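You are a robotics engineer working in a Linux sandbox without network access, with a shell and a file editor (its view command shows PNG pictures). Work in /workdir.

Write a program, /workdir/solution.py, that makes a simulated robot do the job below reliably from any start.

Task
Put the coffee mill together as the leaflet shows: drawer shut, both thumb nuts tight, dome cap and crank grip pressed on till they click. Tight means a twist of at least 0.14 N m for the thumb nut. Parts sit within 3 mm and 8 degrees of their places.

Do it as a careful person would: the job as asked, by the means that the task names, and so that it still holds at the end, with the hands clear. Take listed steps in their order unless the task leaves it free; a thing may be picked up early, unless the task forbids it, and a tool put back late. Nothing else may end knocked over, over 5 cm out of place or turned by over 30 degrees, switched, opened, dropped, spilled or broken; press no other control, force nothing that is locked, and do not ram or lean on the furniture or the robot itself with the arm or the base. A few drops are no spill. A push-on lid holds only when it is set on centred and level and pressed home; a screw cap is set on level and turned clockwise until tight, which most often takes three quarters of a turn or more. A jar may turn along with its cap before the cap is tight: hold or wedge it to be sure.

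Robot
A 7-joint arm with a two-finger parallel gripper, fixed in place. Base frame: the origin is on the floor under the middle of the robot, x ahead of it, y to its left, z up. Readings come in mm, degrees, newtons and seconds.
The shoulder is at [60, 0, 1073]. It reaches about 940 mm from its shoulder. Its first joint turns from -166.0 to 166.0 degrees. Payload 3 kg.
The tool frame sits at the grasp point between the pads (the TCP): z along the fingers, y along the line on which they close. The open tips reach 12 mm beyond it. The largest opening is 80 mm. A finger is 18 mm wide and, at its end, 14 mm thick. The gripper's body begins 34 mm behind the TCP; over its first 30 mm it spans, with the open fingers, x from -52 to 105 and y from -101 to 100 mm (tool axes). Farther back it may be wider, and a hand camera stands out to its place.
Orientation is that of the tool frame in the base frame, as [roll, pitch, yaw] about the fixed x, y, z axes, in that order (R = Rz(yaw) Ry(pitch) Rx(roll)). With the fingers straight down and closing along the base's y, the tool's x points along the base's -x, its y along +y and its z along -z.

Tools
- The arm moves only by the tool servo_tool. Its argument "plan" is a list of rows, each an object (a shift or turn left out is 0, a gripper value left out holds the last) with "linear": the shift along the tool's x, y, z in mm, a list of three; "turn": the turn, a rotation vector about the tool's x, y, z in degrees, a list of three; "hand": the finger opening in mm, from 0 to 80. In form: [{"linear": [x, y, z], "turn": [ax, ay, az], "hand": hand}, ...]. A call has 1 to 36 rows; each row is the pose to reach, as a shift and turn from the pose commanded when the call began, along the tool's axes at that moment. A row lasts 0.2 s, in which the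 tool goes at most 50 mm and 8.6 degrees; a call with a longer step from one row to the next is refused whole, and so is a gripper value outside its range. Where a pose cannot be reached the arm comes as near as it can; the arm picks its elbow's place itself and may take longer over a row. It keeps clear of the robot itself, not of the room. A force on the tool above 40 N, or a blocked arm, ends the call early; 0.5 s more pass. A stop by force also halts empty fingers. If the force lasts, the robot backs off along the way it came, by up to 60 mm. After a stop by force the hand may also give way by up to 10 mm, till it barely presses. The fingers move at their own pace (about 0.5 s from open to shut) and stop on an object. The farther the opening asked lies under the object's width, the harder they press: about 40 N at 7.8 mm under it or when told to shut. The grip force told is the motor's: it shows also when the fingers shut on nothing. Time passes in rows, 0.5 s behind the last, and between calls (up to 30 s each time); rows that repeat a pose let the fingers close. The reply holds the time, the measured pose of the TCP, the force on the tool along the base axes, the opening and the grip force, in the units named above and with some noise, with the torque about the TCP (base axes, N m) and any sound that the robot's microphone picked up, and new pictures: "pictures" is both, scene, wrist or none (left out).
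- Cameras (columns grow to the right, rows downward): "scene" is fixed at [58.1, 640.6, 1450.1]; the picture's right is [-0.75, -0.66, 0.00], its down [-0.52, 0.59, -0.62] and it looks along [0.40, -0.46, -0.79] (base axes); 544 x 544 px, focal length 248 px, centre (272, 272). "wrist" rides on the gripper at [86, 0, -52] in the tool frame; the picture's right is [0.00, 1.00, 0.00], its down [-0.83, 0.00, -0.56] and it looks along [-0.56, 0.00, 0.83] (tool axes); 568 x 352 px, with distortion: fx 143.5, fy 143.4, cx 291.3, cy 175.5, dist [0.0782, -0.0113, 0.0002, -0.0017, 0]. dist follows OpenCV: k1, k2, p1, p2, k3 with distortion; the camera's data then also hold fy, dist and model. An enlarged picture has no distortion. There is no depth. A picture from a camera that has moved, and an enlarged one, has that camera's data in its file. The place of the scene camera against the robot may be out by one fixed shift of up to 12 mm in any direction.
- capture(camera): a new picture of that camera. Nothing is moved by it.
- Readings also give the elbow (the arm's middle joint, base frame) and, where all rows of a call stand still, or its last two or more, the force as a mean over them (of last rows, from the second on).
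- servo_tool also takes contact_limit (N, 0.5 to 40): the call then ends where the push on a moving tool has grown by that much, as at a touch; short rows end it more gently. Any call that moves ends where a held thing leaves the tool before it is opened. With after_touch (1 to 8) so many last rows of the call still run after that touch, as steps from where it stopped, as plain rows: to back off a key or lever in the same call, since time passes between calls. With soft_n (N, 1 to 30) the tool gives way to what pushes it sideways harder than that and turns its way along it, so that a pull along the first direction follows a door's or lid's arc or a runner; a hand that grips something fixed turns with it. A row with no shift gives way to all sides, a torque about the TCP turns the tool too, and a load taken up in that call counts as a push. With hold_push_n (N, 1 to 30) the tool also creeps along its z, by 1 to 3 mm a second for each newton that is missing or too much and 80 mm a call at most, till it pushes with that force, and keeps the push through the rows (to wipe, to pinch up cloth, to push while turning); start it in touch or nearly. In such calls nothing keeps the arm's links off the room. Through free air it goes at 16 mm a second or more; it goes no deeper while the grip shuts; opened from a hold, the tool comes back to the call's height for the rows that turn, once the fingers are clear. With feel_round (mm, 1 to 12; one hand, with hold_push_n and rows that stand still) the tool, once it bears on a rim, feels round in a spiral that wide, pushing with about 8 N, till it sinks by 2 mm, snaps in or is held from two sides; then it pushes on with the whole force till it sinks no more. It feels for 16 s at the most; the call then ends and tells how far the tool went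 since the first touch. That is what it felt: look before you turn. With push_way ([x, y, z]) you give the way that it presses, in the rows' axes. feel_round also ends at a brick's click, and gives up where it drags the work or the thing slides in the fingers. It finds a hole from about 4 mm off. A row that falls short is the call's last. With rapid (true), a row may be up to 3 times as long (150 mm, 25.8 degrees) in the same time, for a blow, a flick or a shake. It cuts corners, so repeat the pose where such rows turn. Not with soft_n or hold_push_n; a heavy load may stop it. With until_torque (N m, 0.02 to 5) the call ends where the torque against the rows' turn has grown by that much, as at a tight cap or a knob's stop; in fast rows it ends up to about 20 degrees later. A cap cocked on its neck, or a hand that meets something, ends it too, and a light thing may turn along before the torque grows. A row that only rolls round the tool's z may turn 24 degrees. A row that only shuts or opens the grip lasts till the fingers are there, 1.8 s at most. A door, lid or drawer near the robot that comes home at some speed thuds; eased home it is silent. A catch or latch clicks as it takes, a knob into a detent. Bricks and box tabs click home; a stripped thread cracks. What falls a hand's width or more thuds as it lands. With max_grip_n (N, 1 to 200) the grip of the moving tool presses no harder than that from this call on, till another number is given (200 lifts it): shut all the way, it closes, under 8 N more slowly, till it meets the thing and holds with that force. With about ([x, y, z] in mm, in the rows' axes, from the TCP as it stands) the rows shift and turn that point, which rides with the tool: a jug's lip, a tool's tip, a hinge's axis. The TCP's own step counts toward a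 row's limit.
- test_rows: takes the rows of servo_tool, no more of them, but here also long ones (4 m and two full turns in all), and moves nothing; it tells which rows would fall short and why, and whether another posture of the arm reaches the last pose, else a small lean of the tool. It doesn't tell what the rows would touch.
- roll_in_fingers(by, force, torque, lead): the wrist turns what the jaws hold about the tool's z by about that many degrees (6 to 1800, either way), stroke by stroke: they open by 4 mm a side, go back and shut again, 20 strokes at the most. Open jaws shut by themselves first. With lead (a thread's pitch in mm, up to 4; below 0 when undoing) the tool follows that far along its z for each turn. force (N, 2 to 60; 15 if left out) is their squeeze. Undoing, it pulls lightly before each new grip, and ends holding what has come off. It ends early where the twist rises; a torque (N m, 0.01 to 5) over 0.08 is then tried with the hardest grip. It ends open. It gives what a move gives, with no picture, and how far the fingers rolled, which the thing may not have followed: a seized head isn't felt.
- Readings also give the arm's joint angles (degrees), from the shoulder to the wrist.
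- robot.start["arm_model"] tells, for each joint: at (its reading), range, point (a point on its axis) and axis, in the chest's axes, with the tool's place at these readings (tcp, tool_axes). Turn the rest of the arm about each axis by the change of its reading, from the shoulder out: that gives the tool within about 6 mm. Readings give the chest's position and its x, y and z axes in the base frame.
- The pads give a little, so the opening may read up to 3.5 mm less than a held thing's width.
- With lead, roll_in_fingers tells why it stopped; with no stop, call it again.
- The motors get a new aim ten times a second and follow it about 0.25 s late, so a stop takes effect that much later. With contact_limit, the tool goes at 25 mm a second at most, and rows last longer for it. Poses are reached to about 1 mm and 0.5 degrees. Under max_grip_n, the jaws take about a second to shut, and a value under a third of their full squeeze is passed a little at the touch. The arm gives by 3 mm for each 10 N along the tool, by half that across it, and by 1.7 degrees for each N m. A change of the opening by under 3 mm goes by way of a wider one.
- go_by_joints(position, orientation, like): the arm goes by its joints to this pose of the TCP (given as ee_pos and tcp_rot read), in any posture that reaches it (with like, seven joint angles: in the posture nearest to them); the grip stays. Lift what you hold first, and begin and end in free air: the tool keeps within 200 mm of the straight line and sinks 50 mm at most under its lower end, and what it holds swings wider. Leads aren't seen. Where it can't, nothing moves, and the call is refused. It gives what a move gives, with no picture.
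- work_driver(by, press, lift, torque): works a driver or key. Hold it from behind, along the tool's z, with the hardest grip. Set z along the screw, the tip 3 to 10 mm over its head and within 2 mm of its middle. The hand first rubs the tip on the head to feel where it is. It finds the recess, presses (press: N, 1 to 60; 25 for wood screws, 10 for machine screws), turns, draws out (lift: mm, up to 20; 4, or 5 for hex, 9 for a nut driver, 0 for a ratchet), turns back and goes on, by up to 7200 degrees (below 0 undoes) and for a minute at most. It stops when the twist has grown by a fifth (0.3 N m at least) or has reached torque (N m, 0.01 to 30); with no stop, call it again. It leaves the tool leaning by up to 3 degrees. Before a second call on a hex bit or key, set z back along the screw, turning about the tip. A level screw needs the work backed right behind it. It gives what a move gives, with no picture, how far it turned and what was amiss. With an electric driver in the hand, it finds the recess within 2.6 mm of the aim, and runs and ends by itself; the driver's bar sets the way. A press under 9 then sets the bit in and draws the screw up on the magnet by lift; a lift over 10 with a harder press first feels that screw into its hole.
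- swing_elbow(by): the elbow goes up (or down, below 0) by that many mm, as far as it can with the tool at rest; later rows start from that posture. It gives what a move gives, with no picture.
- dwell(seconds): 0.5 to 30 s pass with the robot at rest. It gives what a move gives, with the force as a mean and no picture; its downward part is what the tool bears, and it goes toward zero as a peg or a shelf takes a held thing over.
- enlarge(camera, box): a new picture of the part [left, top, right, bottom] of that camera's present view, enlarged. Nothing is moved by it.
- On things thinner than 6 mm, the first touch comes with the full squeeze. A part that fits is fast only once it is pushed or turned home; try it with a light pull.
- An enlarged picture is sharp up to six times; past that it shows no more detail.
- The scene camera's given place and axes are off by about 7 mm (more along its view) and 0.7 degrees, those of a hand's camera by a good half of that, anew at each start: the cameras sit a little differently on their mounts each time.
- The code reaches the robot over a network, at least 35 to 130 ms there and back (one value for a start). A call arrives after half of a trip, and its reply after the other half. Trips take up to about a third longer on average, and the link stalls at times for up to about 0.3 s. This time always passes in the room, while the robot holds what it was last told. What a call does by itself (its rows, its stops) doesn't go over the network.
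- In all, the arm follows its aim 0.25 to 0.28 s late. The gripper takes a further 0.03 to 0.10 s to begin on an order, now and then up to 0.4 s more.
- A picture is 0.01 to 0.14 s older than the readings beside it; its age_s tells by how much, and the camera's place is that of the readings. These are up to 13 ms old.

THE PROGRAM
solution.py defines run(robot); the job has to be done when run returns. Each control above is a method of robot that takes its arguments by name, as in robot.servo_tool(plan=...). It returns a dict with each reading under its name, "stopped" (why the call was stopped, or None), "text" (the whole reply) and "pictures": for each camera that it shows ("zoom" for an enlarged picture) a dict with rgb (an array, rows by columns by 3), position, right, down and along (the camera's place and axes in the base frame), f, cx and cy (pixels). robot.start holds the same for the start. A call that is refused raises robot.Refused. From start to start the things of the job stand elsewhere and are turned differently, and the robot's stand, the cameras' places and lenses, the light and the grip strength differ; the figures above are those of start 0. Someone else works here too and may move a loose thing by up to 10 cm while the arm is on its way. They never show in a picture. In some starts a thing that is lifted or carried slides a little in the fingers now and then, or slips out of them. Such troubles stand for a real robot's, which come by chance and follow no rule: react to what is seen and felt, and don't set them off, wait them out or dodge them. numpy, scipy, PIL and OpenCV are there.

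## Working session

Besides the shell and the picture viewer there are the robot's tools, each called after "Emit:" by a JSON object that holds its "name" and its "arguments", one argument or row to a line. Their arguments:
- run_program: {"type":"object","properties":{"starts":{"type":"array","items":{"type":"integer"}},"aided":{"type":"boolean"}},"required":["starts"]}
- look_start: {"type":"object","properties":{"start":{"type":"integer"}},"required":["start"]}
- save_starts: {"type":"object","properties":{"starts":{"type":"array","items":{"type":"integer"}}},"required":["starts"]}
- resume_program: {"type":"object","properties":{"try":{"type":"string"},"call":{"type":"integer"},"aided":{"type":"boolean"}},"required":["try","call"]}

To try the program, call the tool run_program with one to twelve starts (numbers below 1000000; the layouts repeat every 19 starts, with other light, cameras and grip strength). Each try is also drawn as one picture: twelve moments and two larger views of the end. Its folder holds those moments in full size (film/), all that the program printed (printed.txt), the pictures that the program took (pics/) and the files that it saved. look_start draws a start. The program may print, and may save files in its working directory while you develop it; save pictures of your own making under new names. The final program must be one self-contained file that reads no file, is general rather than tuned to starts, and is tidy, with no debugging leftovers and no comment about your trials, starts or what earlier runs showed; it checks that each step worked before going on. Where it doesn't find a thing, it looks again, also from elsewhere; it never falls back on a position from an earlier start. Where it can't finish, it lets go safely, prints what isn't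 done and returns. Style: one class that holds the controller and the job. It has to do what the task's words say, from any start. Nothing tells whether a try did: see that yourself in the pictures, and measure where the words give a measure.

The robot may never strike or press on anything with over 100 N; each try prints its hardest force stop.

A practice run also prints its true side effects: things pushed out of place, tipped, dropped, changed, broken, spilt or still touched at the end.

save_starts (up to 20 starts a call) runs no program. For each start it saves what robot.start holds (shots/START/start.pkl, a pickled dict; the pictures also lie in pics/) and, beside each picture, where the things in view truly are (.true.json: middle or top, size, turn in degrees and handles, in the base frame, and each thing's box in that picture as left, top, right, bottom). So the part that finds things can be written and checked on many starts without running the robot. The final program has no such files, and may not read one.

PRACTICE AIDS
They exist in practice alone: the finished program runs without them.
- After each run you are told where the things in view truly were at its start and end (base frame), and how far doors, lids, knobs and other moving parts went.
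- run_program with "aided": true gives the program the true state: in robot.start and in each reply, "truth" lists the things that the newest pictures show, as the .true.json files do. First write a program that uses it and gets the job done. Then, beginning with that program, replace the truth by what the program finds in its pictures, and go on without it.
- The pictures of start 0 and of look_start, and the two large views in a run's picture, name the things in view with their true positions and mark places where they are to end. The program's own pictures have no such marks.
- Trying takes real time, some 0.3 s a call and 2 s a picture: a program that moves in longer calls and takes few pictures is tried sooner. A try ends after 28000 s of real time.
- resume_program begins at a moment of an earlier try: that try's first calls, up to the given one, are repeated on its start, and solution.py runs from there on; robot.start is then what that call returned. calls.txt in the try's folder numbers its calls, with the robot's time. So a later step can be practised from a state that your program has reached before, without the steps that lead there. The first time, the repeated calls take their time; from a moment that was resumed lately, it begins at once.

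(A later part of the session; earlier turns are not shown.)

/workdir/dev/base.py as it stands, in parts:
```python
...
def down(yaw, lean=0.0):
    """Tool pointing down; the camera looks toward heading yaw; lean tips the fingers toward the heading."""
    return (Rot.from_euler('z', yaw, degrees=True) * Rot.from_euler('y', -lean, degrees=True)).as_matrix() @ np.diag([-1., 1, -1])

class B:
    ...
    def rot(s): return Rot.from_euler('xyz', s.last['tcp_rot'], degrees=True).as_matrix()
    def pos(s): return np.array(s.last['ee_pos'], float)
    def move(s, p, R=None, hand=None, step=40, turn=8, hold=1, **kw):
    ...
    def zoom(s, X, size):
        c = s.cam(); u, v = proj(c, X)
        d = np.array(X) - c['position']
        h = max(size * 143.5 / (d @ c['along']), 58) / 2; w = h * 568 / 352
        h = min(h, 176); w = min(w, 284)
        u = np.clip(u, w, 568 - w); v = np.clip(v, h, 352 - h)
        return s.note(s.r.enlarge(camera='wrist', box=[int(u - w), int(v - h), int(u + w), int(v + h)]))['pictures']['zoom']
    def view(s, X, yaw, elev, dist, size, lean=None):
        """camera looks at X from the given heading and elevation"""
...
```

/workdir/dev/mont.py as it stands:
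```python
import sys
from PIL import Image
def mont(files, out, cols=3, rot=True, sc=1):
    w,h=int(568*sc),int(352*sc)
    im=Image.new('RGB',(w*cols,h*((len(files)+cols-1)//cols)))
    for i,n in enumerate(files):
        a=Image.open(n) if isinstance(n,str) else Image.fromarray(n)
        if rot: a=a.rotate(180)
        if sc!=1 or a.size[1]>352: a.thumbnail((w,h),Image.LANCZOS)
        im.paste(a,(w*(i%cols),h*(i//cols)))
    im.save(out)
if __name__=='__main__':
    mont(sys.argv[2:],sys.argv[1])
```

View /tmp/a.png

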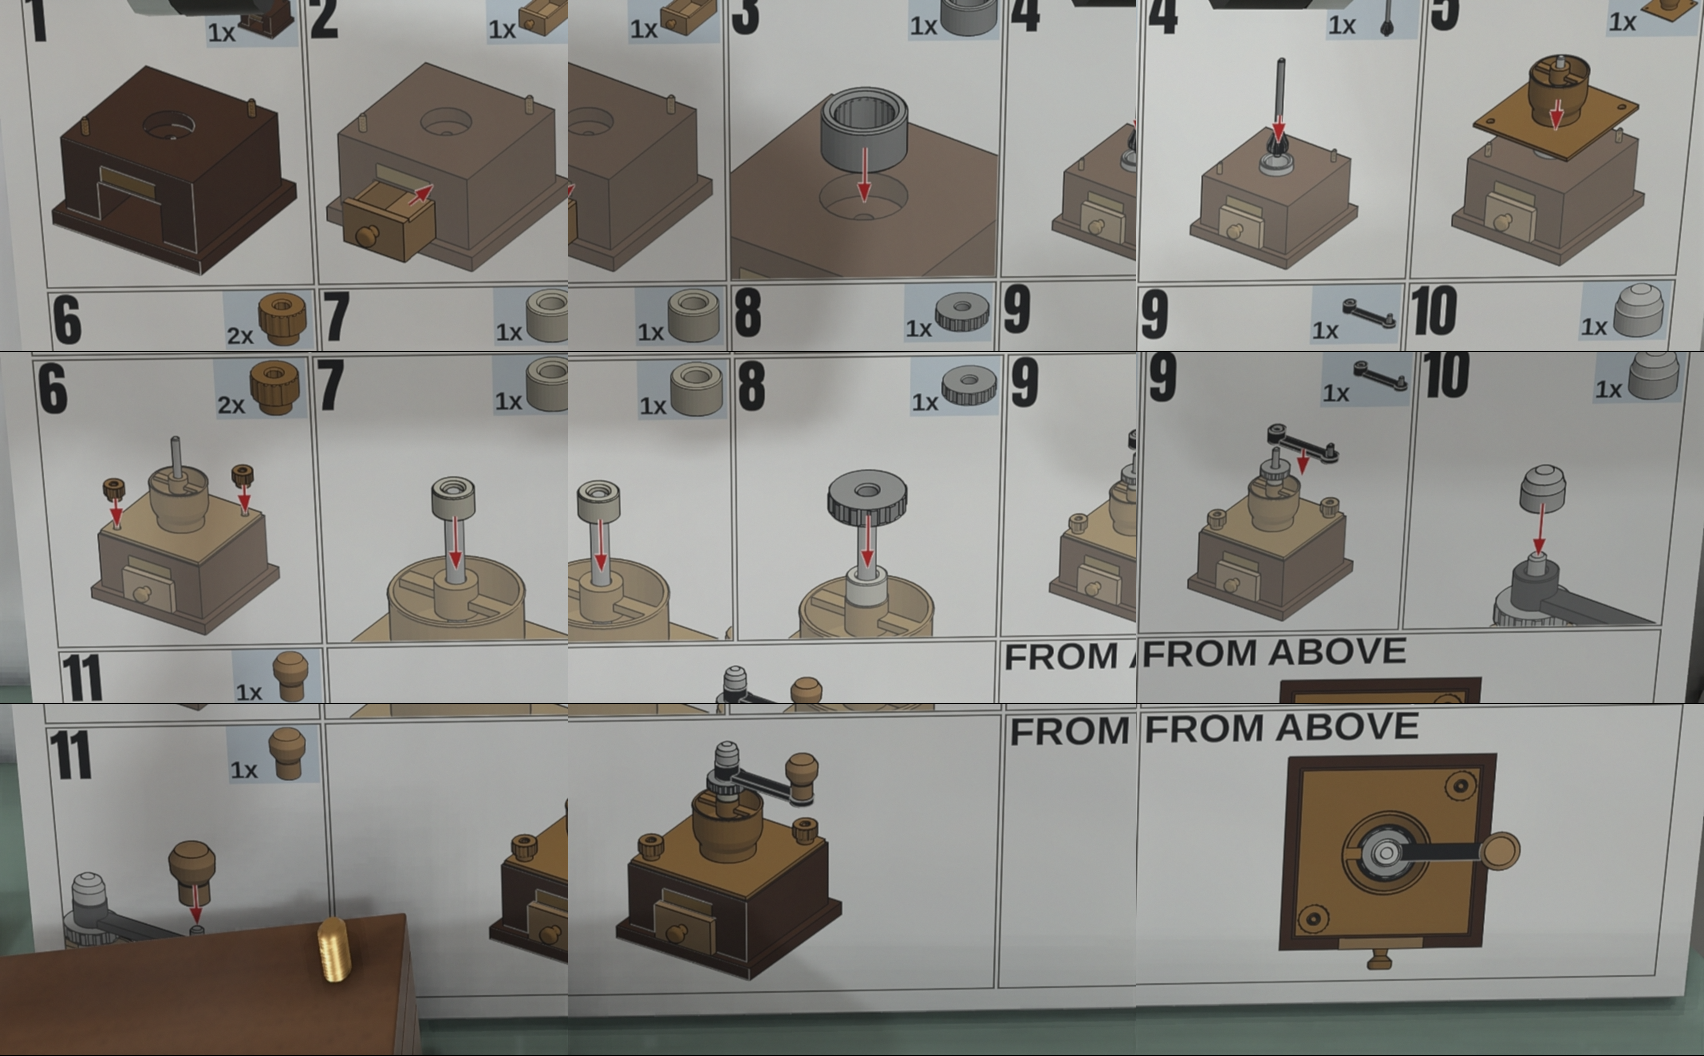

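View /tmp/b.png

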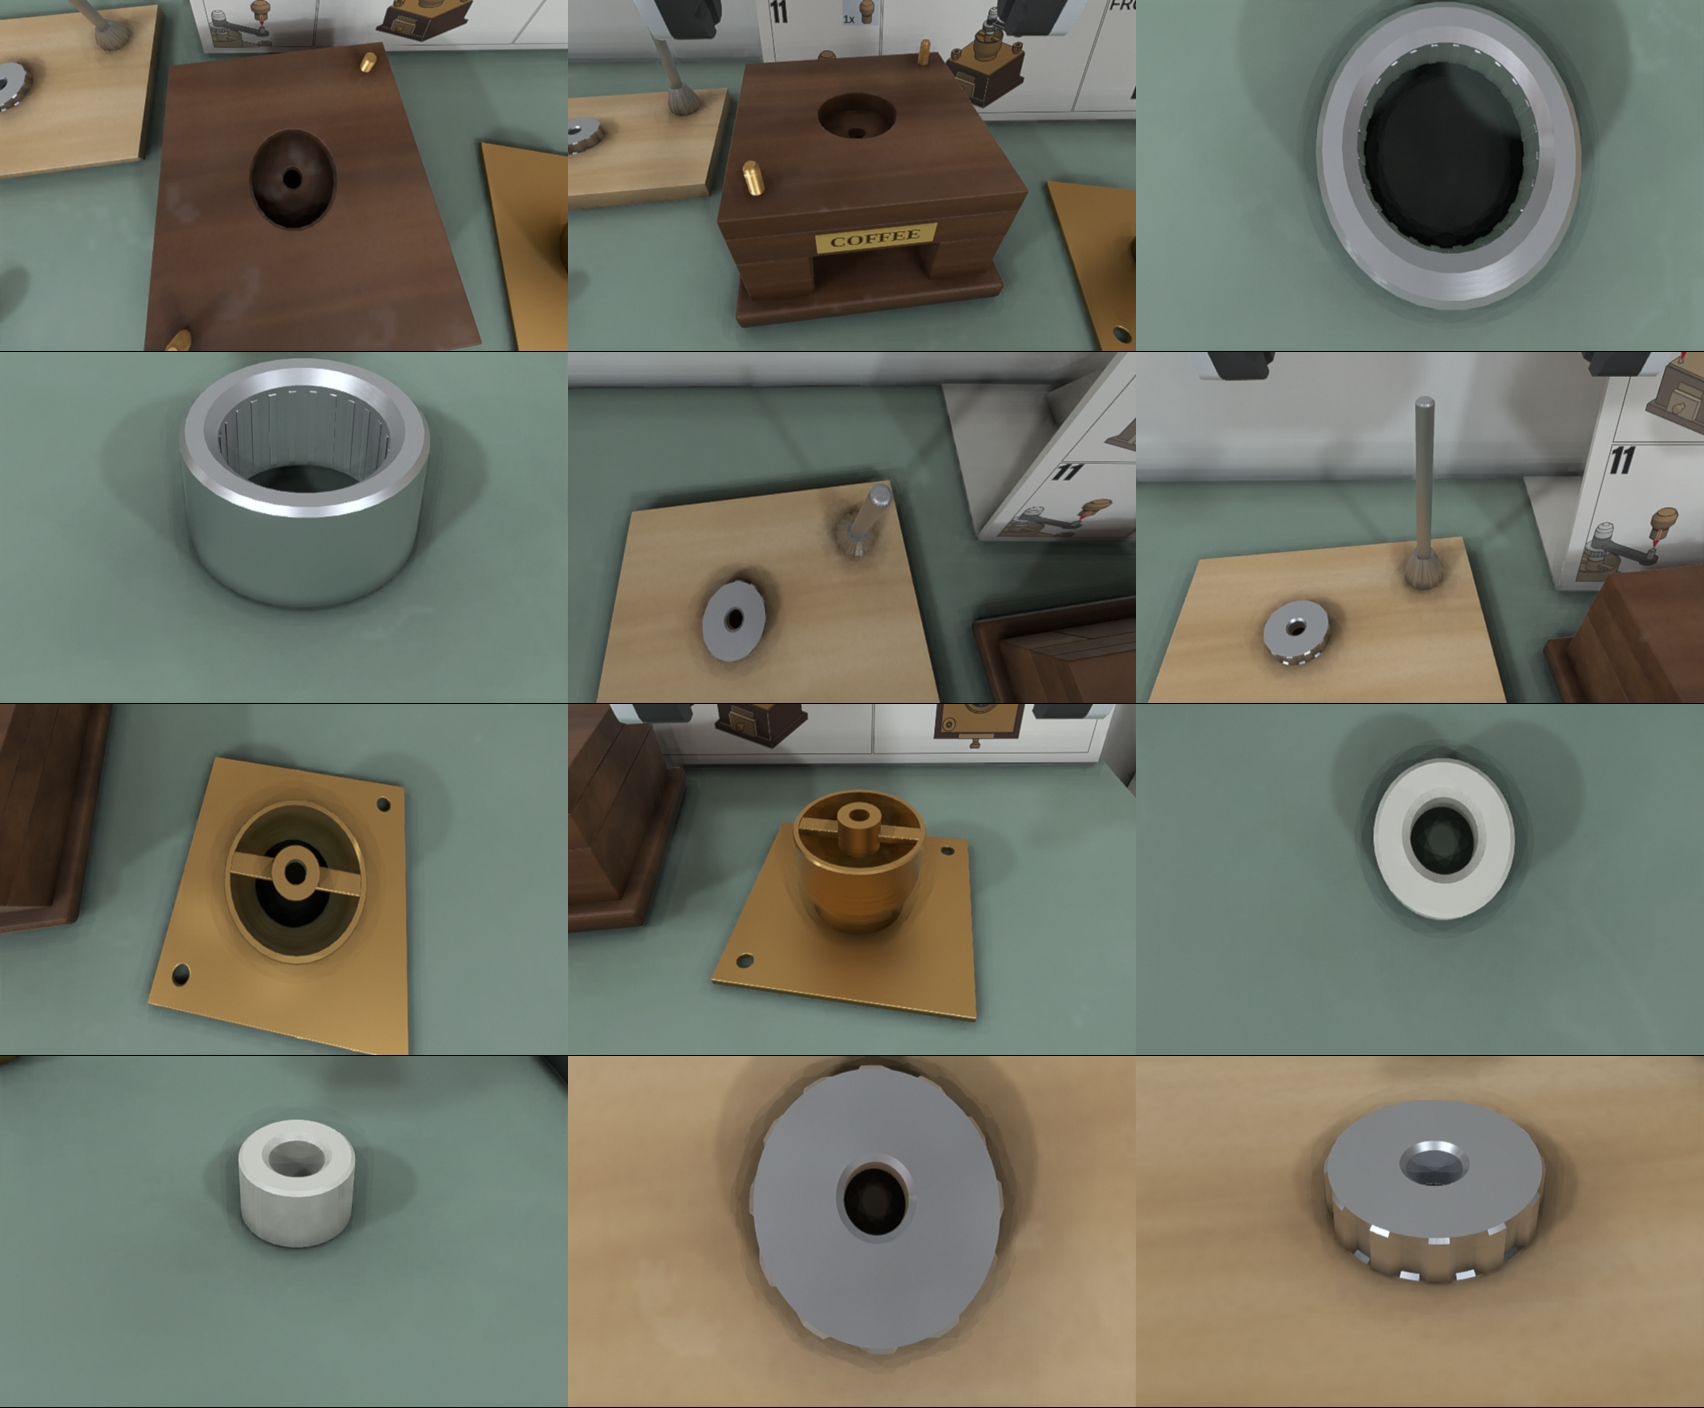

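View /tmp/c.png

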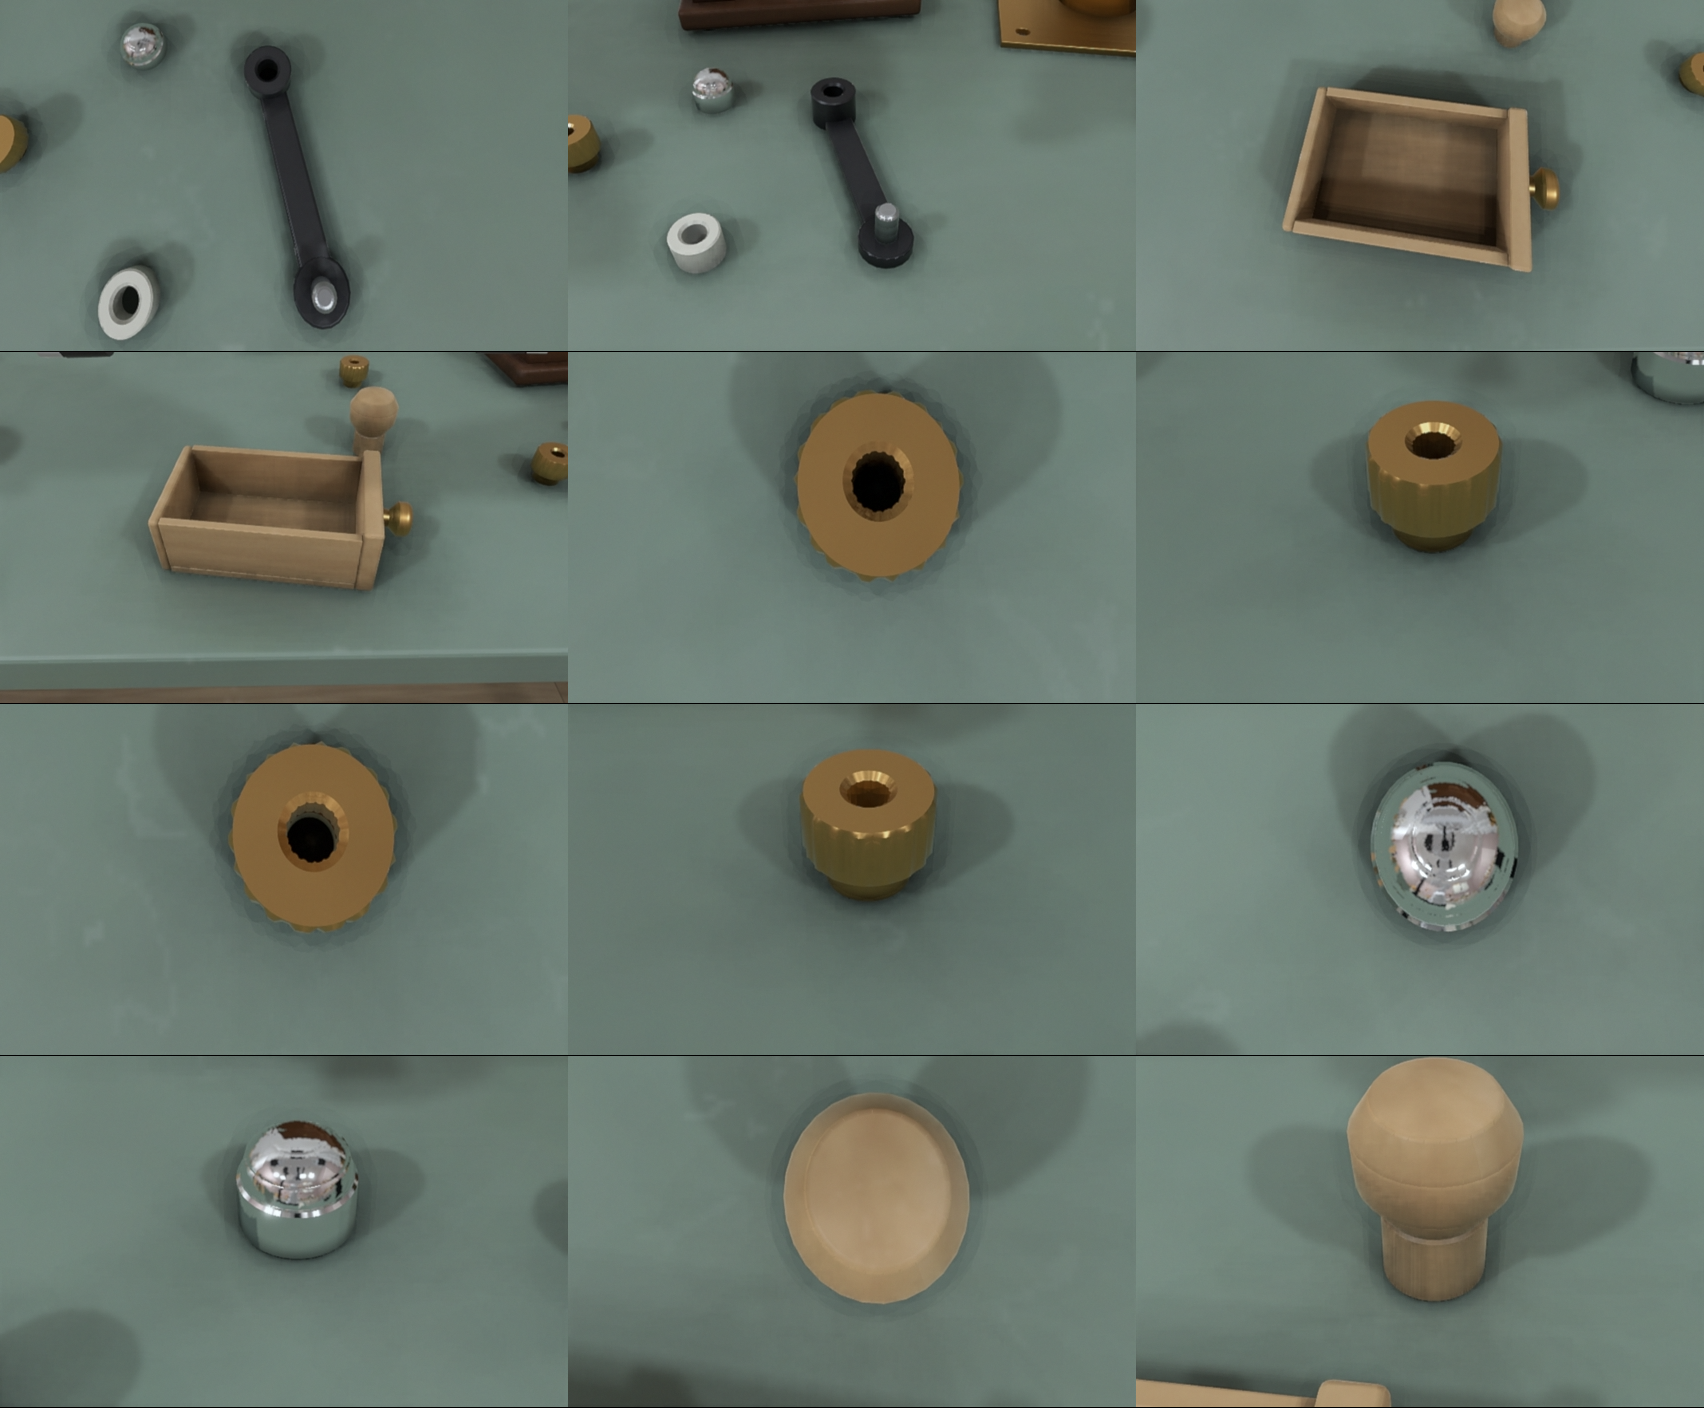

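```bash
cd /workdir
python3 - <<'E'
import pickle,numpy as np
from scipy.spatial.transform import Rotation as Rot
np.set_printoptions(precision=4,suppress=True,linewidth=200)
for s in range(0,19,2):
    d=pickle.load(open(f'shots/{s}/start.pkl','rb')); c=d['pictures']['wrist']
    R=Rot.from_euler('xyz',d['tcp_rot'],degrees=True).as_matrix()
    print(s,R.T@(c['position']-d['ee_pos']),R.T@c['along'],R.T@c['right'],c['cx'],c['cy'],c['dist'])
E
python3 dev/mont.py /tmp/a.png shots/{2,7,10,12,15,17}/pics/000_wrist.png
```

```text
0 [ 86.6   0.2 -52.7] [-0.5622 -0.0007  0.827 ] [0.0003 1.     0.001 ] 291.3 175.5 [ 0.0782 -0.0113  0.0002 -0.0017  0.    ]
2 [ 85.7  -0.2 -52.8] [-0.5629  0.0005  0.8265] [ 0.0004  1.     -0.0003] 291.3 175.5 [ 0.0782 -0.0113  0.0002 -0.0017  0.    ]
4 [ 86.7  -0.6 -52.5] [-0.5622  0.0001  0.827 ] [0.0011 1.     0.0006] 291.3 175.5 [ 0.0782 -0.0113  0.0002 -0.0017  0.    ]
6 [ 86.   -0.3 -52.5] [-0.5621  0.0018  0.8271] [ 0.0002  1.     -0.002 ] 291.3 175.5 [ 0.0782 -0.0113  0.0002 -0.0017  0.    ]
8 [ 87.1  -0.1 -52.9] [-0.5623 -0.0014  0.8269] [-0.0016  1.      0.0007] 291.3 175.5 [ 0.0782 -0.0113  0.0002 -0.0017  0.    ]
10 [ 86.7   0.8 -52.8] [-0.5625 -0.0005  0.8268] [-0.0001  1.      0.0005] 291.3 175.5 [ 0.0782 -0.0113  0.0002 -0.0017  0.    ]
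12 [ 86.6   0.4 -52.7] [-0.5622  0.0008  0.827 ] [-0.0003  1.     -0.0012] 291.3 175.5 [ 0.0782 -0.0113  0.0002 -0.0017  0.    ]
14 [ 86.8   0.1 -52.8] [-0.5627 -0.0001  0.8266] [0.0007 1.     0.0006] 291.3 175.5 [ 0.0782 -0.0113  0.0002 -0.0017  0.    ]
16 [ 86.4  -0.6 -52.7] [-0.5624  0.0017  0.8269] [ 0.0004  1.     -0.0017] 291.3 175.5 [ 0.0782 -0.0113  0.0002 -0.0017  0.    ]
18 [ 87.1   0.3 -52.7] [-0.5635  0.001   0.8261] [-0.0005  1.     -0.0015] 291.3 175.5 [ 0.0782 -0.0113  0.0002 -0.0017  0.    ]
```

View /tmp/a.png

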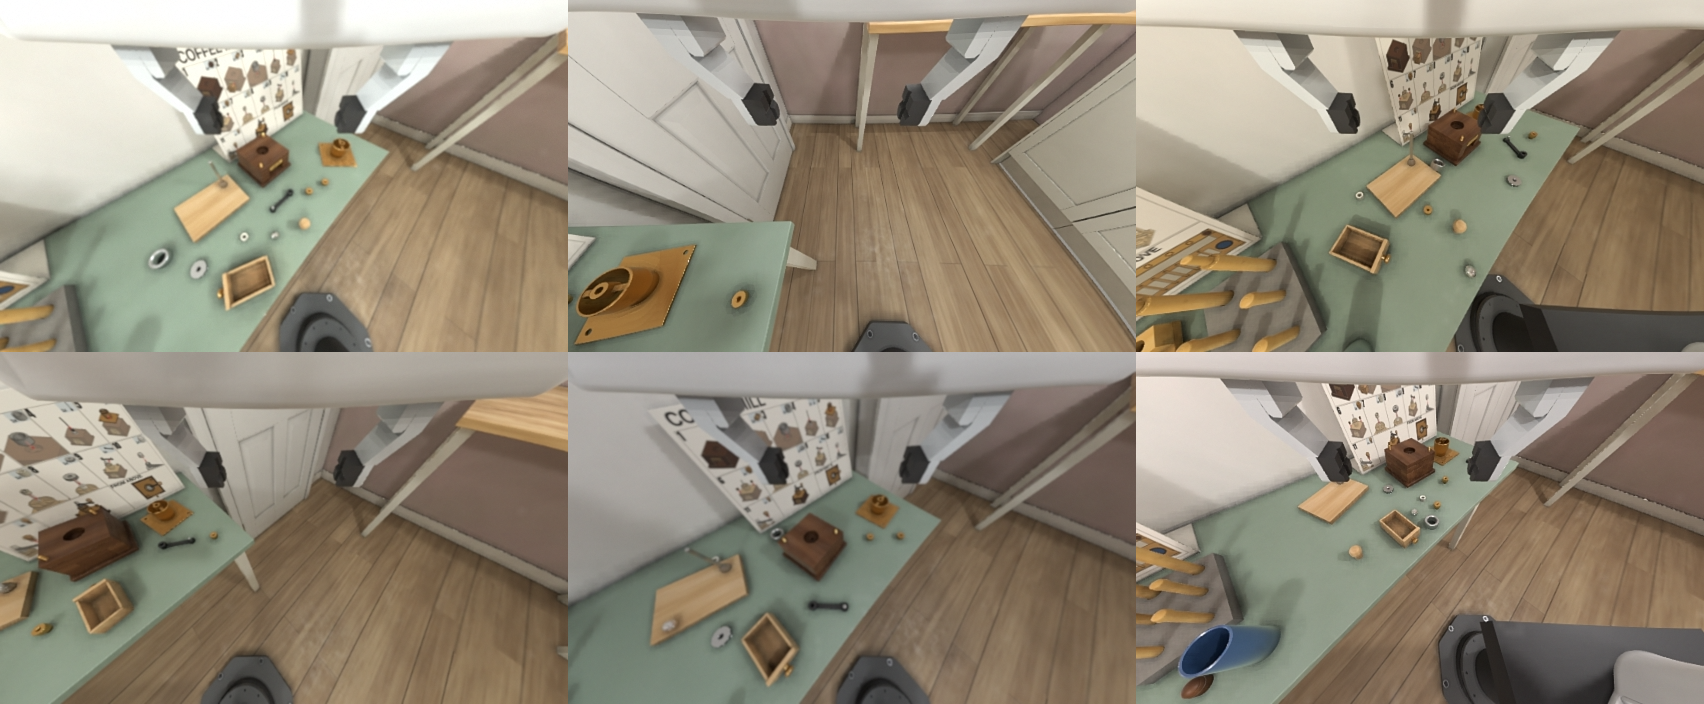

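Emit:
{"name": "save_starts", "arguments": {
  "starts": [19,20,26,1007,500010]
}}

```text
shots/19: start.pkl, pics/000_scene.true.json, pics/000_wrist.true.json
shots/20: start.pkl, pics/000_scene.true.json, pics/000_wrist.true.json
shots/26: start.pkl, pics/000_scene.true.json, pics/000_wrist.true.json
shots/1007: start.pkl, pics/000_scene.true.json, pics/000_wrist.true.json
shots/500010: start.pkl, pics/000_scene.true.json, pics/000_wrist.true.json
```

```bash
cd /workdir; python3 - <<'E'
import json,pickle
for s in (0,19,1007,1,20,7,26,6,500010):
    t=json.load(open(f'shots/{s}/pics/000_scene.true.json')); d=pickle.load(open(f'shots/{s}/start.pkl','rb'))
    print(s,s%19,d['ee_pos'],d['pictures']['scene']['position'],[(h['centre'],h['yaw']) for h in t['things'][:3]])
E
cat dev/base.py > solution.py; cat >> solution.py <<'E'
def run(robot):
    b = B(robot)
    T = robot.start['truth']
    log = []
    def shot(name, X, size):
        z = b.zoom(X, size)
        log.append(dict(name=name, pic=z, rep={k: v for k, v in b.last.items() if k not in ('pictures', 'truth')}, cmd=(b.p.copy(), b.R.copy())))
    t0 = time.time()
    for hand in (80, 40, 10, 0, 80):
        b.move(b.p, hand=hand, hold=3)
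        shot('fingers', b.pos() - b.rot()[:, 2] * 5, 70)
    n = np.array([.707, .707, 0])
    for t in T:
        if t['name'] in ('leaflet', 'parts block'): continue
        X = np.array(t['centre']); sz = max(t['size'])
        if t['name'] in ('spoon pot', 'cup peg', 'post knob'): continue
        big = sz > 60
        rad = np.degrees(np.arctan2(X[1], X[0] - 60))
        for yaw, elev, lean in ((45, 80, 0), (45, 30, 10), (-35, 40, 0), (125, 40, 0), (135, 88, -20), (200, 60, 0)):
            p, R = b.view(X, yaw, elev, (230 if elev < 50 else 190) if big else (190 if elev < 35 else 160), sz, lean)
            low = min(p[2] - 12, (p + R @ [105, 0, -34])[2])
            pts = [p + R @ [x, y, -50] for x in (-52, 105) for y in (-100, 100)]
            if max(q @ n for q in pts) > 790 or np.hypot(p[0] - 60, p[1]) > 760: continue
            b.move([b.p[0], b.p[1], max(b.p[2], 910)], hold=0)
            mid = np.array([(p[0] + b.p[0]) / 2, (p[1] + b.p[1]) / 2, max(p[2], 910)]); mid -= n * max(0, mid @ n - 640)
            b.move(mid, down((yaw + getattr(b, 'yaw', 0)) / 2), hold=0); b.yaw = yaw
            b.move([p[0], p[1], max(p[2], 910)], R, hold=0)
            b.move(p, R)
            shot(t['name'], X, sz * 1.7)
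    print(time.time() - t0, len(log))
    pickle.dump(dict(truth=T, log=log), open('views.pkl', 'wb'))
E
grep -o '"leaflet"[^}]*' shots/2/pics/*.true.json shots/4/pics/*.true.json shots/17/pics/*.true.json
```

```text
0 0 [438.7, 69.0, 1041.3] [  58.1  640.6 1450.1] [([591.0, 372.0, 787.0], -140.0), ([426.0, 588.0, 759.0], 63.0), ([452.0, 500.0, 807.0], -47.0)]
19 0 [516.7, -58.3, 1020.2] [ 403.8  493.6 1447.3] [([591.0, 372.0, 787.0], -140.0), ([426.0, 588.0, 759.0], 63.0), ([452.0, 500.0, 807.0], -47.0)]
1007 0 [313.8, 463.5, 1076.0] [ 401.1  644.8 1446.6] [([591.0, 372.0, 787.0], -140.0), ([426.0, 588.0, 759.0], 63.0), ([452.0, 500.0, 807.0], -47.0)]
1 1 [452.1, 122.9, 1013.9] [ 227.5  642.8 1448.7] [([540.0, 352.0, 787.0], -39.0), ([322.0, 628.0, 750.0], -69.0), ([515.0, 523.0, 807.0], -39.0)]
20 1 [504.7, -78.9, 1043.9] [ 228.7 -485.3 1295.3] [([540.0, 352.0, 787.0], -39.0), ([322.0, 628.0, 750.0], -69.0), ([515.0, 523.0, 807.0], -39.0)]
7 7 [490.6, 231.3, 1034.6] [ 401.9  644.9 1446.6] [([215.0, 618.0, 787.0], -117.0), ([-222.0, 638.0, 750.0], 91.0), ([58.0, 675.0, 807.0], -2.0)]
26 7 [497.1, 203.4, 1078.8] [ 397.1  491.1 1448.1] [([215.0, 618.0, 787.0], -117.0), ([-222.0, 638.0, 750.0], 91.0), ([58.0, 675.0, 807.0], -2.0)]
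6 6 [378.6, -67.8, 1053.5] [ 229.3  640.4 1290.9] [([657.0, 332.0, 787.0], 144.0), ([366.0, 522.0, 750.0], -99.0), ([648.0, 515.0, 807.0], -37.0)]
500010 6 [371.3, -53.4, 1075.6] [ 405.2  640.  1449.4] [([657.0, 332.0, 787.0], 144.0), ([366.0, 522.0, 750.0], -99.0), ([648.0, 515.0, 807.0], -37.0)]
```

Emit:
{"name": "run_program", "arguments": {
  "starts": [4,17],
  "aided": true
}}

```text
start 4: the program ran to its end; ended at 298 s after 235 calls; force stops 0; side effects: none; picture: runs/006_start4/film.png
truly, at the start (base frame, mm): coffee mill case middle [648.0, 374.0, 787.0], turned -48.0 degrees; burr ring middle [395.0, 592.0, 750.0], turned 77.0 degrees; mill spindle middle [571.0, 482.0, 807.0], turned -36.0 degrees; bean hopper middle [794.0, 233.0, 769.0], turned -117.0 degrees; spindle sleeve middle [342.0, 349.0, 746.0], turned -106.0 degrees; setting wheel middle [538.0, 431.0, 758.0], turned -102.0 degrees; mill crank middle [557.0, 156.0, 750.0], turned 105.0 degrees; mill drawer middle [460.0, 302.0, 758.0], turned -61.0 degrees; thumb nut middle [595.0, 258.0, 749.0], turned 30.0 degrees; thumb nut middle [609.0, 93.0, 749.0], turned 12.0 degrees; dome cap middle [517.0, 537.0, 762.0], turned -141.0 degrees; crank grip middle [332.0, 543.0, 759.0], turned -160.0 degrees
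truly, at the end (base frame, mm): coffee mill case middle [648.0, 374.0, 787.0], turned -48.0 degrees; burr ring middle [395.0, 592.0, 750.0], turned 77.0 degrees; bean hopper middle [794.0, 233.0, 769.0], turned -117.0 degrees; spindle sleeve middle [342.0, 349.0, 746.0], turned -106.0 degrees; mill drawer middle [460.0, 302.0, 758.0], turned -61.0 degrees; thumb nut middle [595.0, 258.0, 749.0], turned 30.0 degrees; crank grip middle [332.0, 543.0, 759.0], turned -160.0 degrees; spoon pot middle [205.0, 552.0, 782.0], turned -45.0 degrees; cup peg middle [244.0, 647.0, 787.0], turned -45.0 degrees; cup peg middle [286.0, 689.0, 787.0], turned -45.0 degrees; rack post middle [329.0, 732.0, 813.0], turned -45.0 degrees; cup peg middle [202.0, 689.0, 787.0], turned -45.0 degrees; post knob middle [160.0, 611.0, 751.0], turned -45.0 degrees; peg block middle [265.0, 711.0, 750.0], turned -45.0 degrees; parts block middle [509.0, 490.0, 747.0], turned -36.0 degrees; cup peg middle [244.0, 732.0, 787.0], turned -45.0 degrees
truly, parts that move: light switch rocker turns from -7 (shut) to 7 (open) degrees: 7 at the start, 7 to 7 on the way, 7 at the end
161.90995621681213 50

start 17: the program ran to its end; ended at 307 s after 270 calls; force stops 0; side effects: none; picture: runs/006_start17/film.png
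truly, at the start (base frame, mm): coffee mill case middle [633.0, 376.0, 787.0], turned 41.0 degrees; burr ring middle [388.0, 312.0, 750.0], turned -116.0 degrees; mill spindle middle [553.0, 608.0, 807.0], turned -27.0 degrees; bean hopper middle [753.0, 251.0, 769.0], turned 137.0 degrees; spindle sleeve middle [486.0, 333.0, 746.0], turned -86.0 degrees; setting wheel middle [532.0, 447.0, 744.0], turned -180.0 degrees; mill crank middle [672.0, 114.0, 750.0], turned 54.0 degrees; mill drawer middle [360.0, 395.0, 758.0], turned -45.0 degrees; thumb nut middle [572.0, 252.0, 749.0], turned 169.0 degrees; thumb nut middle [452.0, 291.0, 749.0], turned 106.0 degrees; dome cap middle [428.0, 360.0, 748.0], turned -122.0 degrees; crank grip middle [292.0, 497.0, 759.0], turned -164.0 degrees; spoon pot middle [134.0, 622.0, 782.0], turned -45.0 degrees; cup peg middle [173.0, 718.0, 787.0], turned -45.0 degrees; post knob middle [89.0, 682.0, 751.0], turned -45.0 degrees; parts block middle [491.0, 606.0, 747.0], turned -27.0 degrees
truly, at the end (base frame, mm): coffee mill case middle [633.0, 376.0, 787.0], turned 41.0 degrees; burr ring middle [388.0, 312.0, 750.0], turned -116.0 degrees; mill spindle middle [553.0, 608.0, 807.0], turned -27.0 degrees; bean hopper middle [753.0, 251.0, 769.0], turned 137.0 degrees; setting wheel middle [532.0, 447.0, 744.0], turned -180.0 degrees; mill crank middle [672.0, 114.0, 750.0], turned 54.0 degrees; mill drawer middle [360.0, 395.0, 758.0], turned -45.0 degrees; dome cap middle [428.0, 360.0, 748.0], turned -122.0 degrees; crank grip middle [292.0, 497.0, 759.0], turned -164.0 degrees; spoon pot middle [134.0, 622.0, 782.0], turned -45.0 degrees; parts block middle [491.0, 606.0, 747.0], turned -27.0 degrees; cup peg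 middle [173.0, 718.0, 787.0], turned -45.0 degrees; cup peg middle [216.0, 760.0, 787.0], turned -45.0 degrees; post knob middle [89.0, 682.0, 751.0], turned -45.0 degrees; rack post middle [258.0, 803.0, 813.0], turned -45.0 degrees; cup peg middle [131.0, 760.0, 787.0], turned -45.0 degrees
173.02910923957825 57
```

```bash
cd /workdir; ls runs/; df -h /workdir | tail -1
```

```text
002_start1
003_start1
004_start1
006_start17
006_start4
/dev/vda        252G  1.5G   80G   2% /
```

```bash
cd /workdir; python3 - <<'E'
import pickle,numpy as np
from scipy.spatial.transform import Rotation as Rot
np.set_printoptions(precision=2,suppress=True,linewidth=200)
for s in (4,17):
    D=pickle.load(open(f'runs/006_start{s}/views.pkl','rb'))
    A0=None; rows=[]
    for i,e in enumerate(D['log']):
        c=e['pic']; d=e['rep']; R=Rot.from_euler('xyz',d['tcp_rot'],degrees=True).as_matrix()
        A=R.T@np.array([c['right'],c['down'],c['along']]).T
        if A0 is None: A0=A
        row=np.r_[R.T@(c['position']-d['ee_pos']),Rot.from_matrix(A@A0.T).as_rotvec(degrees=True),d['ee_pos']-e['cmd'][0],Rot.from_matrix(R@e['cmd'][1].T).as_rotvec(degrees=True),d['ft_force'],d['moment']]
        rows.append(row)
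        if s==4 and i<16: print(e['name'][:8],row[:12],np.array(d['joint angles']).round(),d['opening'],c['f'])
    print(np.mean(rows,0));print(np.std(rows,0))
E
```

```text
fingers [ 86.7  -0.6 -52.5   0.   -0.    0.    0.    0.    0.    0.    0.    0. ] [ 25. -29.   2. 144.   1.  65.  27.] 80.2 456.1
fingers [ 86.7  -0.6 -52.5   0.   -0.    0.    0.    0.    0.    0.    0.    0. ] [ 25. -29.   2. 144.   1.  65.  27.] 40.1 456.1
fingers [ 86.7  -0.6 -52.5   0.   -0.    0.    0.    0.    0.    0.    0.    0. ] [ 25. -29.   2. 144.   1.  65.  27.] 9.9 456.1
fingers [ 86.7  -0.6 -52.5   0.   -0.    0.    0.    0.    0.    0.    0.    0. ] [ 25. -29.   2. 144.   1.  65.  27.] 0.0 456.1
fingers [ 86.7  -0.6 -52.5  -0.    0.   -0.    0.    0.    0.    0.    0.    0. ] [ 25. -29.   2. 144.   1.  65.  27.] 80.4 456.1
coffee m [ 86.76  -0.07 -52.74   0.02   0.03  -0.03  -0.15   0.2   -0.15  -0.14   0.14  -0.3 ] [ 24.  23.   6. 125.   1.  23. -16.] 80.4 347.1
burr rin [ 87.06  -0.12 -52.72   0.01   0.09   0.01   0.65   0.01  -0.65   0.     0.     0.1 ] [ 56.  32.   6. 119. -17.  20.  31.] 80.4 874.7
mill spi [ 86.84   0.07 -52.78  -0.    -0.01   0.05  -0.75   0.    -0.45   0.07   0.07   0.22] [ 35.  20.   8. 125.  -5.  25.   2.] 80.4 379.3
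bean hop [ 87.08  -0.14 -52.56  -0.02   0.03   0.02  -1.05   0.5    0.35  -0.     0.14  -0.08] [  9.  36.   4. 104.   6.  32. -37.] 80.4 405.1
spindle  [ 87.31  -0.15 -52.55  -0.03  -0.01   0.03  -1.04  -0.08   0.93   0.07  -0.07  -0.1 ] [ 37.  16.  13. 136.  -7.  29.  11.] 80.4 878.2
spindle  [ 86.97  -0.14 -52.47  -0.05  -0.03   0.    -0.85   0.11   0.05   0.14  -0.    -0.08] [ 51.  12.  -9. 160. -50.  -3.  47.] 80.4 875.4
spindle  [ 86.39  -0.71 -52.5   -0.03   0.01  -0.03  -1.16  -0.36  -0.05  -0.2   -0.11  -0.2 ] [ 33.  19.  19. 146. -21.  18. 106.] 80.4 874.7
spindle  [ 86.87   0.52 -52.6   -0.11  -0.01   0.02  -0.08  -0.58  -0.95   0.06  -0.08  -0.1 ] [ 29.  18.  15. 148. -16.  16. -66.] 80.4 884.5
spindle  [ 86.96   0.71 -52.64  -0.03  -0.03   0.02   0.29   0.16  -1.32  -0.13   0.27   0.1 ] [ 34.  18.  27. 138. -44.  41. -37.] 80.4 873.9
spindle  [ 85.88   0.12 -52.8   -0.07   0.03   0.03  -0.71  -0.34   0.44   0.03   0.22  -0.1 ] [  26.   12.   24.  148.  -12.   22. -140.] 80.4 872.5
setting  [ 86.94  -0.12 -52.66  -0.02   0.05  -0.02  -0.55  -0.29   0.05   0.14  -0.     0.02] [ 35.  27.   6. 129.  -6.  15.   1.] 80.4 884.5
[ 86.64   0.02 -52.63  -0.03  -0.     0.01  -0.44  -0.17  -0.19   0.     0.03  -0.01  -0.1   -0.07   0.14   0.    -0.    -0.01]
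[0.34 0.44 0.14 0.04 0.03 0.03 0.55 0.53 0.47 0.11 0.11 0.14 0.49 0.53 0.45 0.03 0.02 0.02]
[ 86.57  -0.09 -52.59   0.04  -0.05   0.     0.1    0.08  -0.21  -0.06   0.03  -0.01   0.06   0.    -0.01   0.    -0.     0.  ]
[0.35 0.4  0.18 0.06 0.05 0.03 1.01 1.   0.8  0.11 0.1  0.12 0.56 0.48 0.43 0.02 0.02 0.02]
```

```bash
cd /workdir; python3 - <<'E'
import pickle,numpy as np,sys
sys.path.insert(0,'dev')
from mont import mont
from scipy.spatial.transform import Rotation as Rot
np.set_printoptions(precision=3,suppress=True,linewidth=200)
for s in (4,17):
    D=pickle.load(open(f'runs/006_start{s}/views.pkl','rb'))
    A0=None; M=[];y=[];w=[]
    for i,e in enumerate(D['log'][4:]):
        c=e['pic']; d=e['rep']; R=Rot.from_euler('xyz',d['tcp_rot'],degrees=True).as_matrix()
        A=R.T@np.array([c['right'],c['down'],c['along']]).T
        if A0 is None: A0=A
        M.append(np.c_[np.eye(3),R.T]); y.append(R.T@(c['position']-d['ee_pos'])); w.append(Rot.from_matrix(A@A0.T).as_rotvec(degrees=True))
    M=np.vstack(M)
    for v in (np.hstack(y),np.hstack(w)):
        x=np.linalg.lstsq(M,v,rcond=None)[0]; print(x,(v-M@x).reshape(-1,3).std(0))
    print([(i,e['name'][:9]) for i,e in enumerate(D['log']) if i==0 or D['log'][i-1]['name']!=e['name']])
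mont([D['log'][i]['pic']['rgb'] for i in (0,1,3)],'/tmp/a.png')
E
```

```text
[ 86.435   0.008 -52.127  -0.308  -0.449   0.507] [0.184 0.166 0.142]
[-0.031 -0.013  0.042 -0.03   0.011  0.027] [0.031 0.032 0.033]
[(0, 'fingers'), (5, 'coffee mi'), (6, 'burr ring'), (7, 'mill spin'), (8, 'bean hopp'), (9, 'spindle s'), (15, 'setting w'), (19, 'mill cran'), (25, 'mill draw'), (31, 'thumb nut'), (43, 'dome cap'), (44, 'crank gri')]
[ 86.416  -0.019 -51.901   0.056  -0.507   0.721] [0.145 0.159 0.158]
[ 0.053 -0.03   0.016  0.071  0.011  0.016] [0.032 0.034 0.026]
[(0, 'fingers'), (5, 'coffee mi'), (6, 'burr ring'), (12, 'mill spin'), (13, 'bean hopp'), (14, 'spindle s'), (20, 'setting w'), (21, 'mill cran'), (27, 'mill draw'), (33, 'thumb nut'), (45, 'dome cap'), (51, 'crank gri')]
```

View /tmp/a.png

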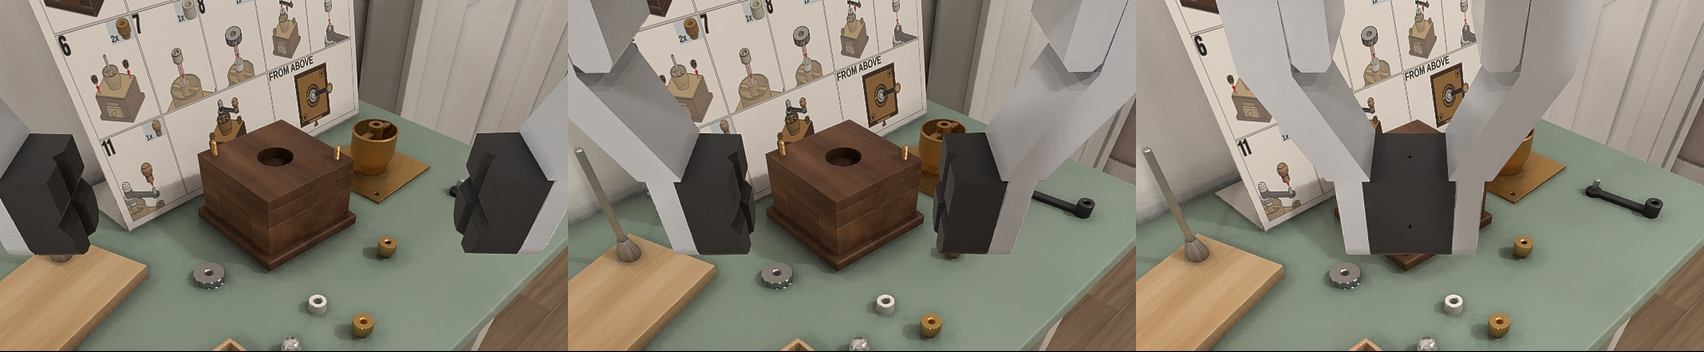

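```bash
cd /workdir; cat dev/base.py > solution.py; cat >> solution.py <<'E'
def run(robot):
    b = B(robot)
    T = robot.start['truth']
    log = []
    def shot(name, X, size):
        z = b.zoom(X, size)
        log.append(dict(name=name, pic=z, rep={k: v for k, v in b.last.items() if k not in ('pictures', 'truth')}, cmd=(b.p.copy(), b.R.copy())))
    for hand in (80, 40, 10, 0, 80):
        b.move(b.p, hand=hand, hold=3)
        shot('fingers', b.pos() - b.rot()[:, 2] * 5, 70)
    n = np.array([.707, .707, 0])
    for t in T:
        if t['name'] not in ('coffee mill case', 'bean hopper', 'mill spindle', 'spindle sleeve', 'thumb nut'): continue
        X = np.array(t['centre']); sz = max(t['size'])
        Q = Rot.from_euler('z', t['yaw'], degrees=True).as_matrix()
        big = sz > 60
        for yaw, elev, lean in ((45, 70, 0), (45, 30, 10), (-25, 35, 0), (0, 45, 0), (90, 45, 0), (115, 35, 0), (135, 88, -20), (200, 70, 0)):
            p, R = b.view(X, yaw, elev, (230 if elev < 50 else 190) if big else 240, sz, lean)
            pts = [p + R @ [x, y, -50] for x in (-52, 105) for y in ((-100, 100) if x < 0 else (-20, 20))]
            if max(q @ n for q in pts) > 715 or np.hypot(p[0] - 60, p[1]) > 760 or np.hypot(p[0] - 60, p[1]) < 300: continue
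            b.move([b.p[0], b.p[1], max(b.p[2], 910)], hold=0)
            mid = np.array([(p[0] + b.p[0]) / 2, (p[1] + b.p[1]) / 2, max(p[2], 910)]); mid -= n * max(0, mid @ n - 580)
            b.move(mid, down((yaw + getattr(b, 'yaw', 0)) / 2), hold=0); b.yaw = yaw
            b.move([p[0], p[1], max(p[2], 910)], R, hold=0)
            if not big: p[2] = max(p[2], 870)
            b.move(p, R)
            shot(t['name'], X, sz * 1.5)
            if t['name'] == 'coffee mill case':
                for d in ([48, 48, 38], [-48, -48, 38], [0, 0, 28]): shot(t['name'], X + Q @ d, 50)
            if t['name'] == 'bean hopper':
                shot(t['name'], X + [0, 0, 8], 80)
            if t['name'] == 'mill spindle':
                for d in (-40, 50): shot(t['name'], X + [0, 0, d], 40)
    pickle.dump(dict(truth=T, log=log), open('views.pkl', 'wb'))
E
```

```text
(no output)
```

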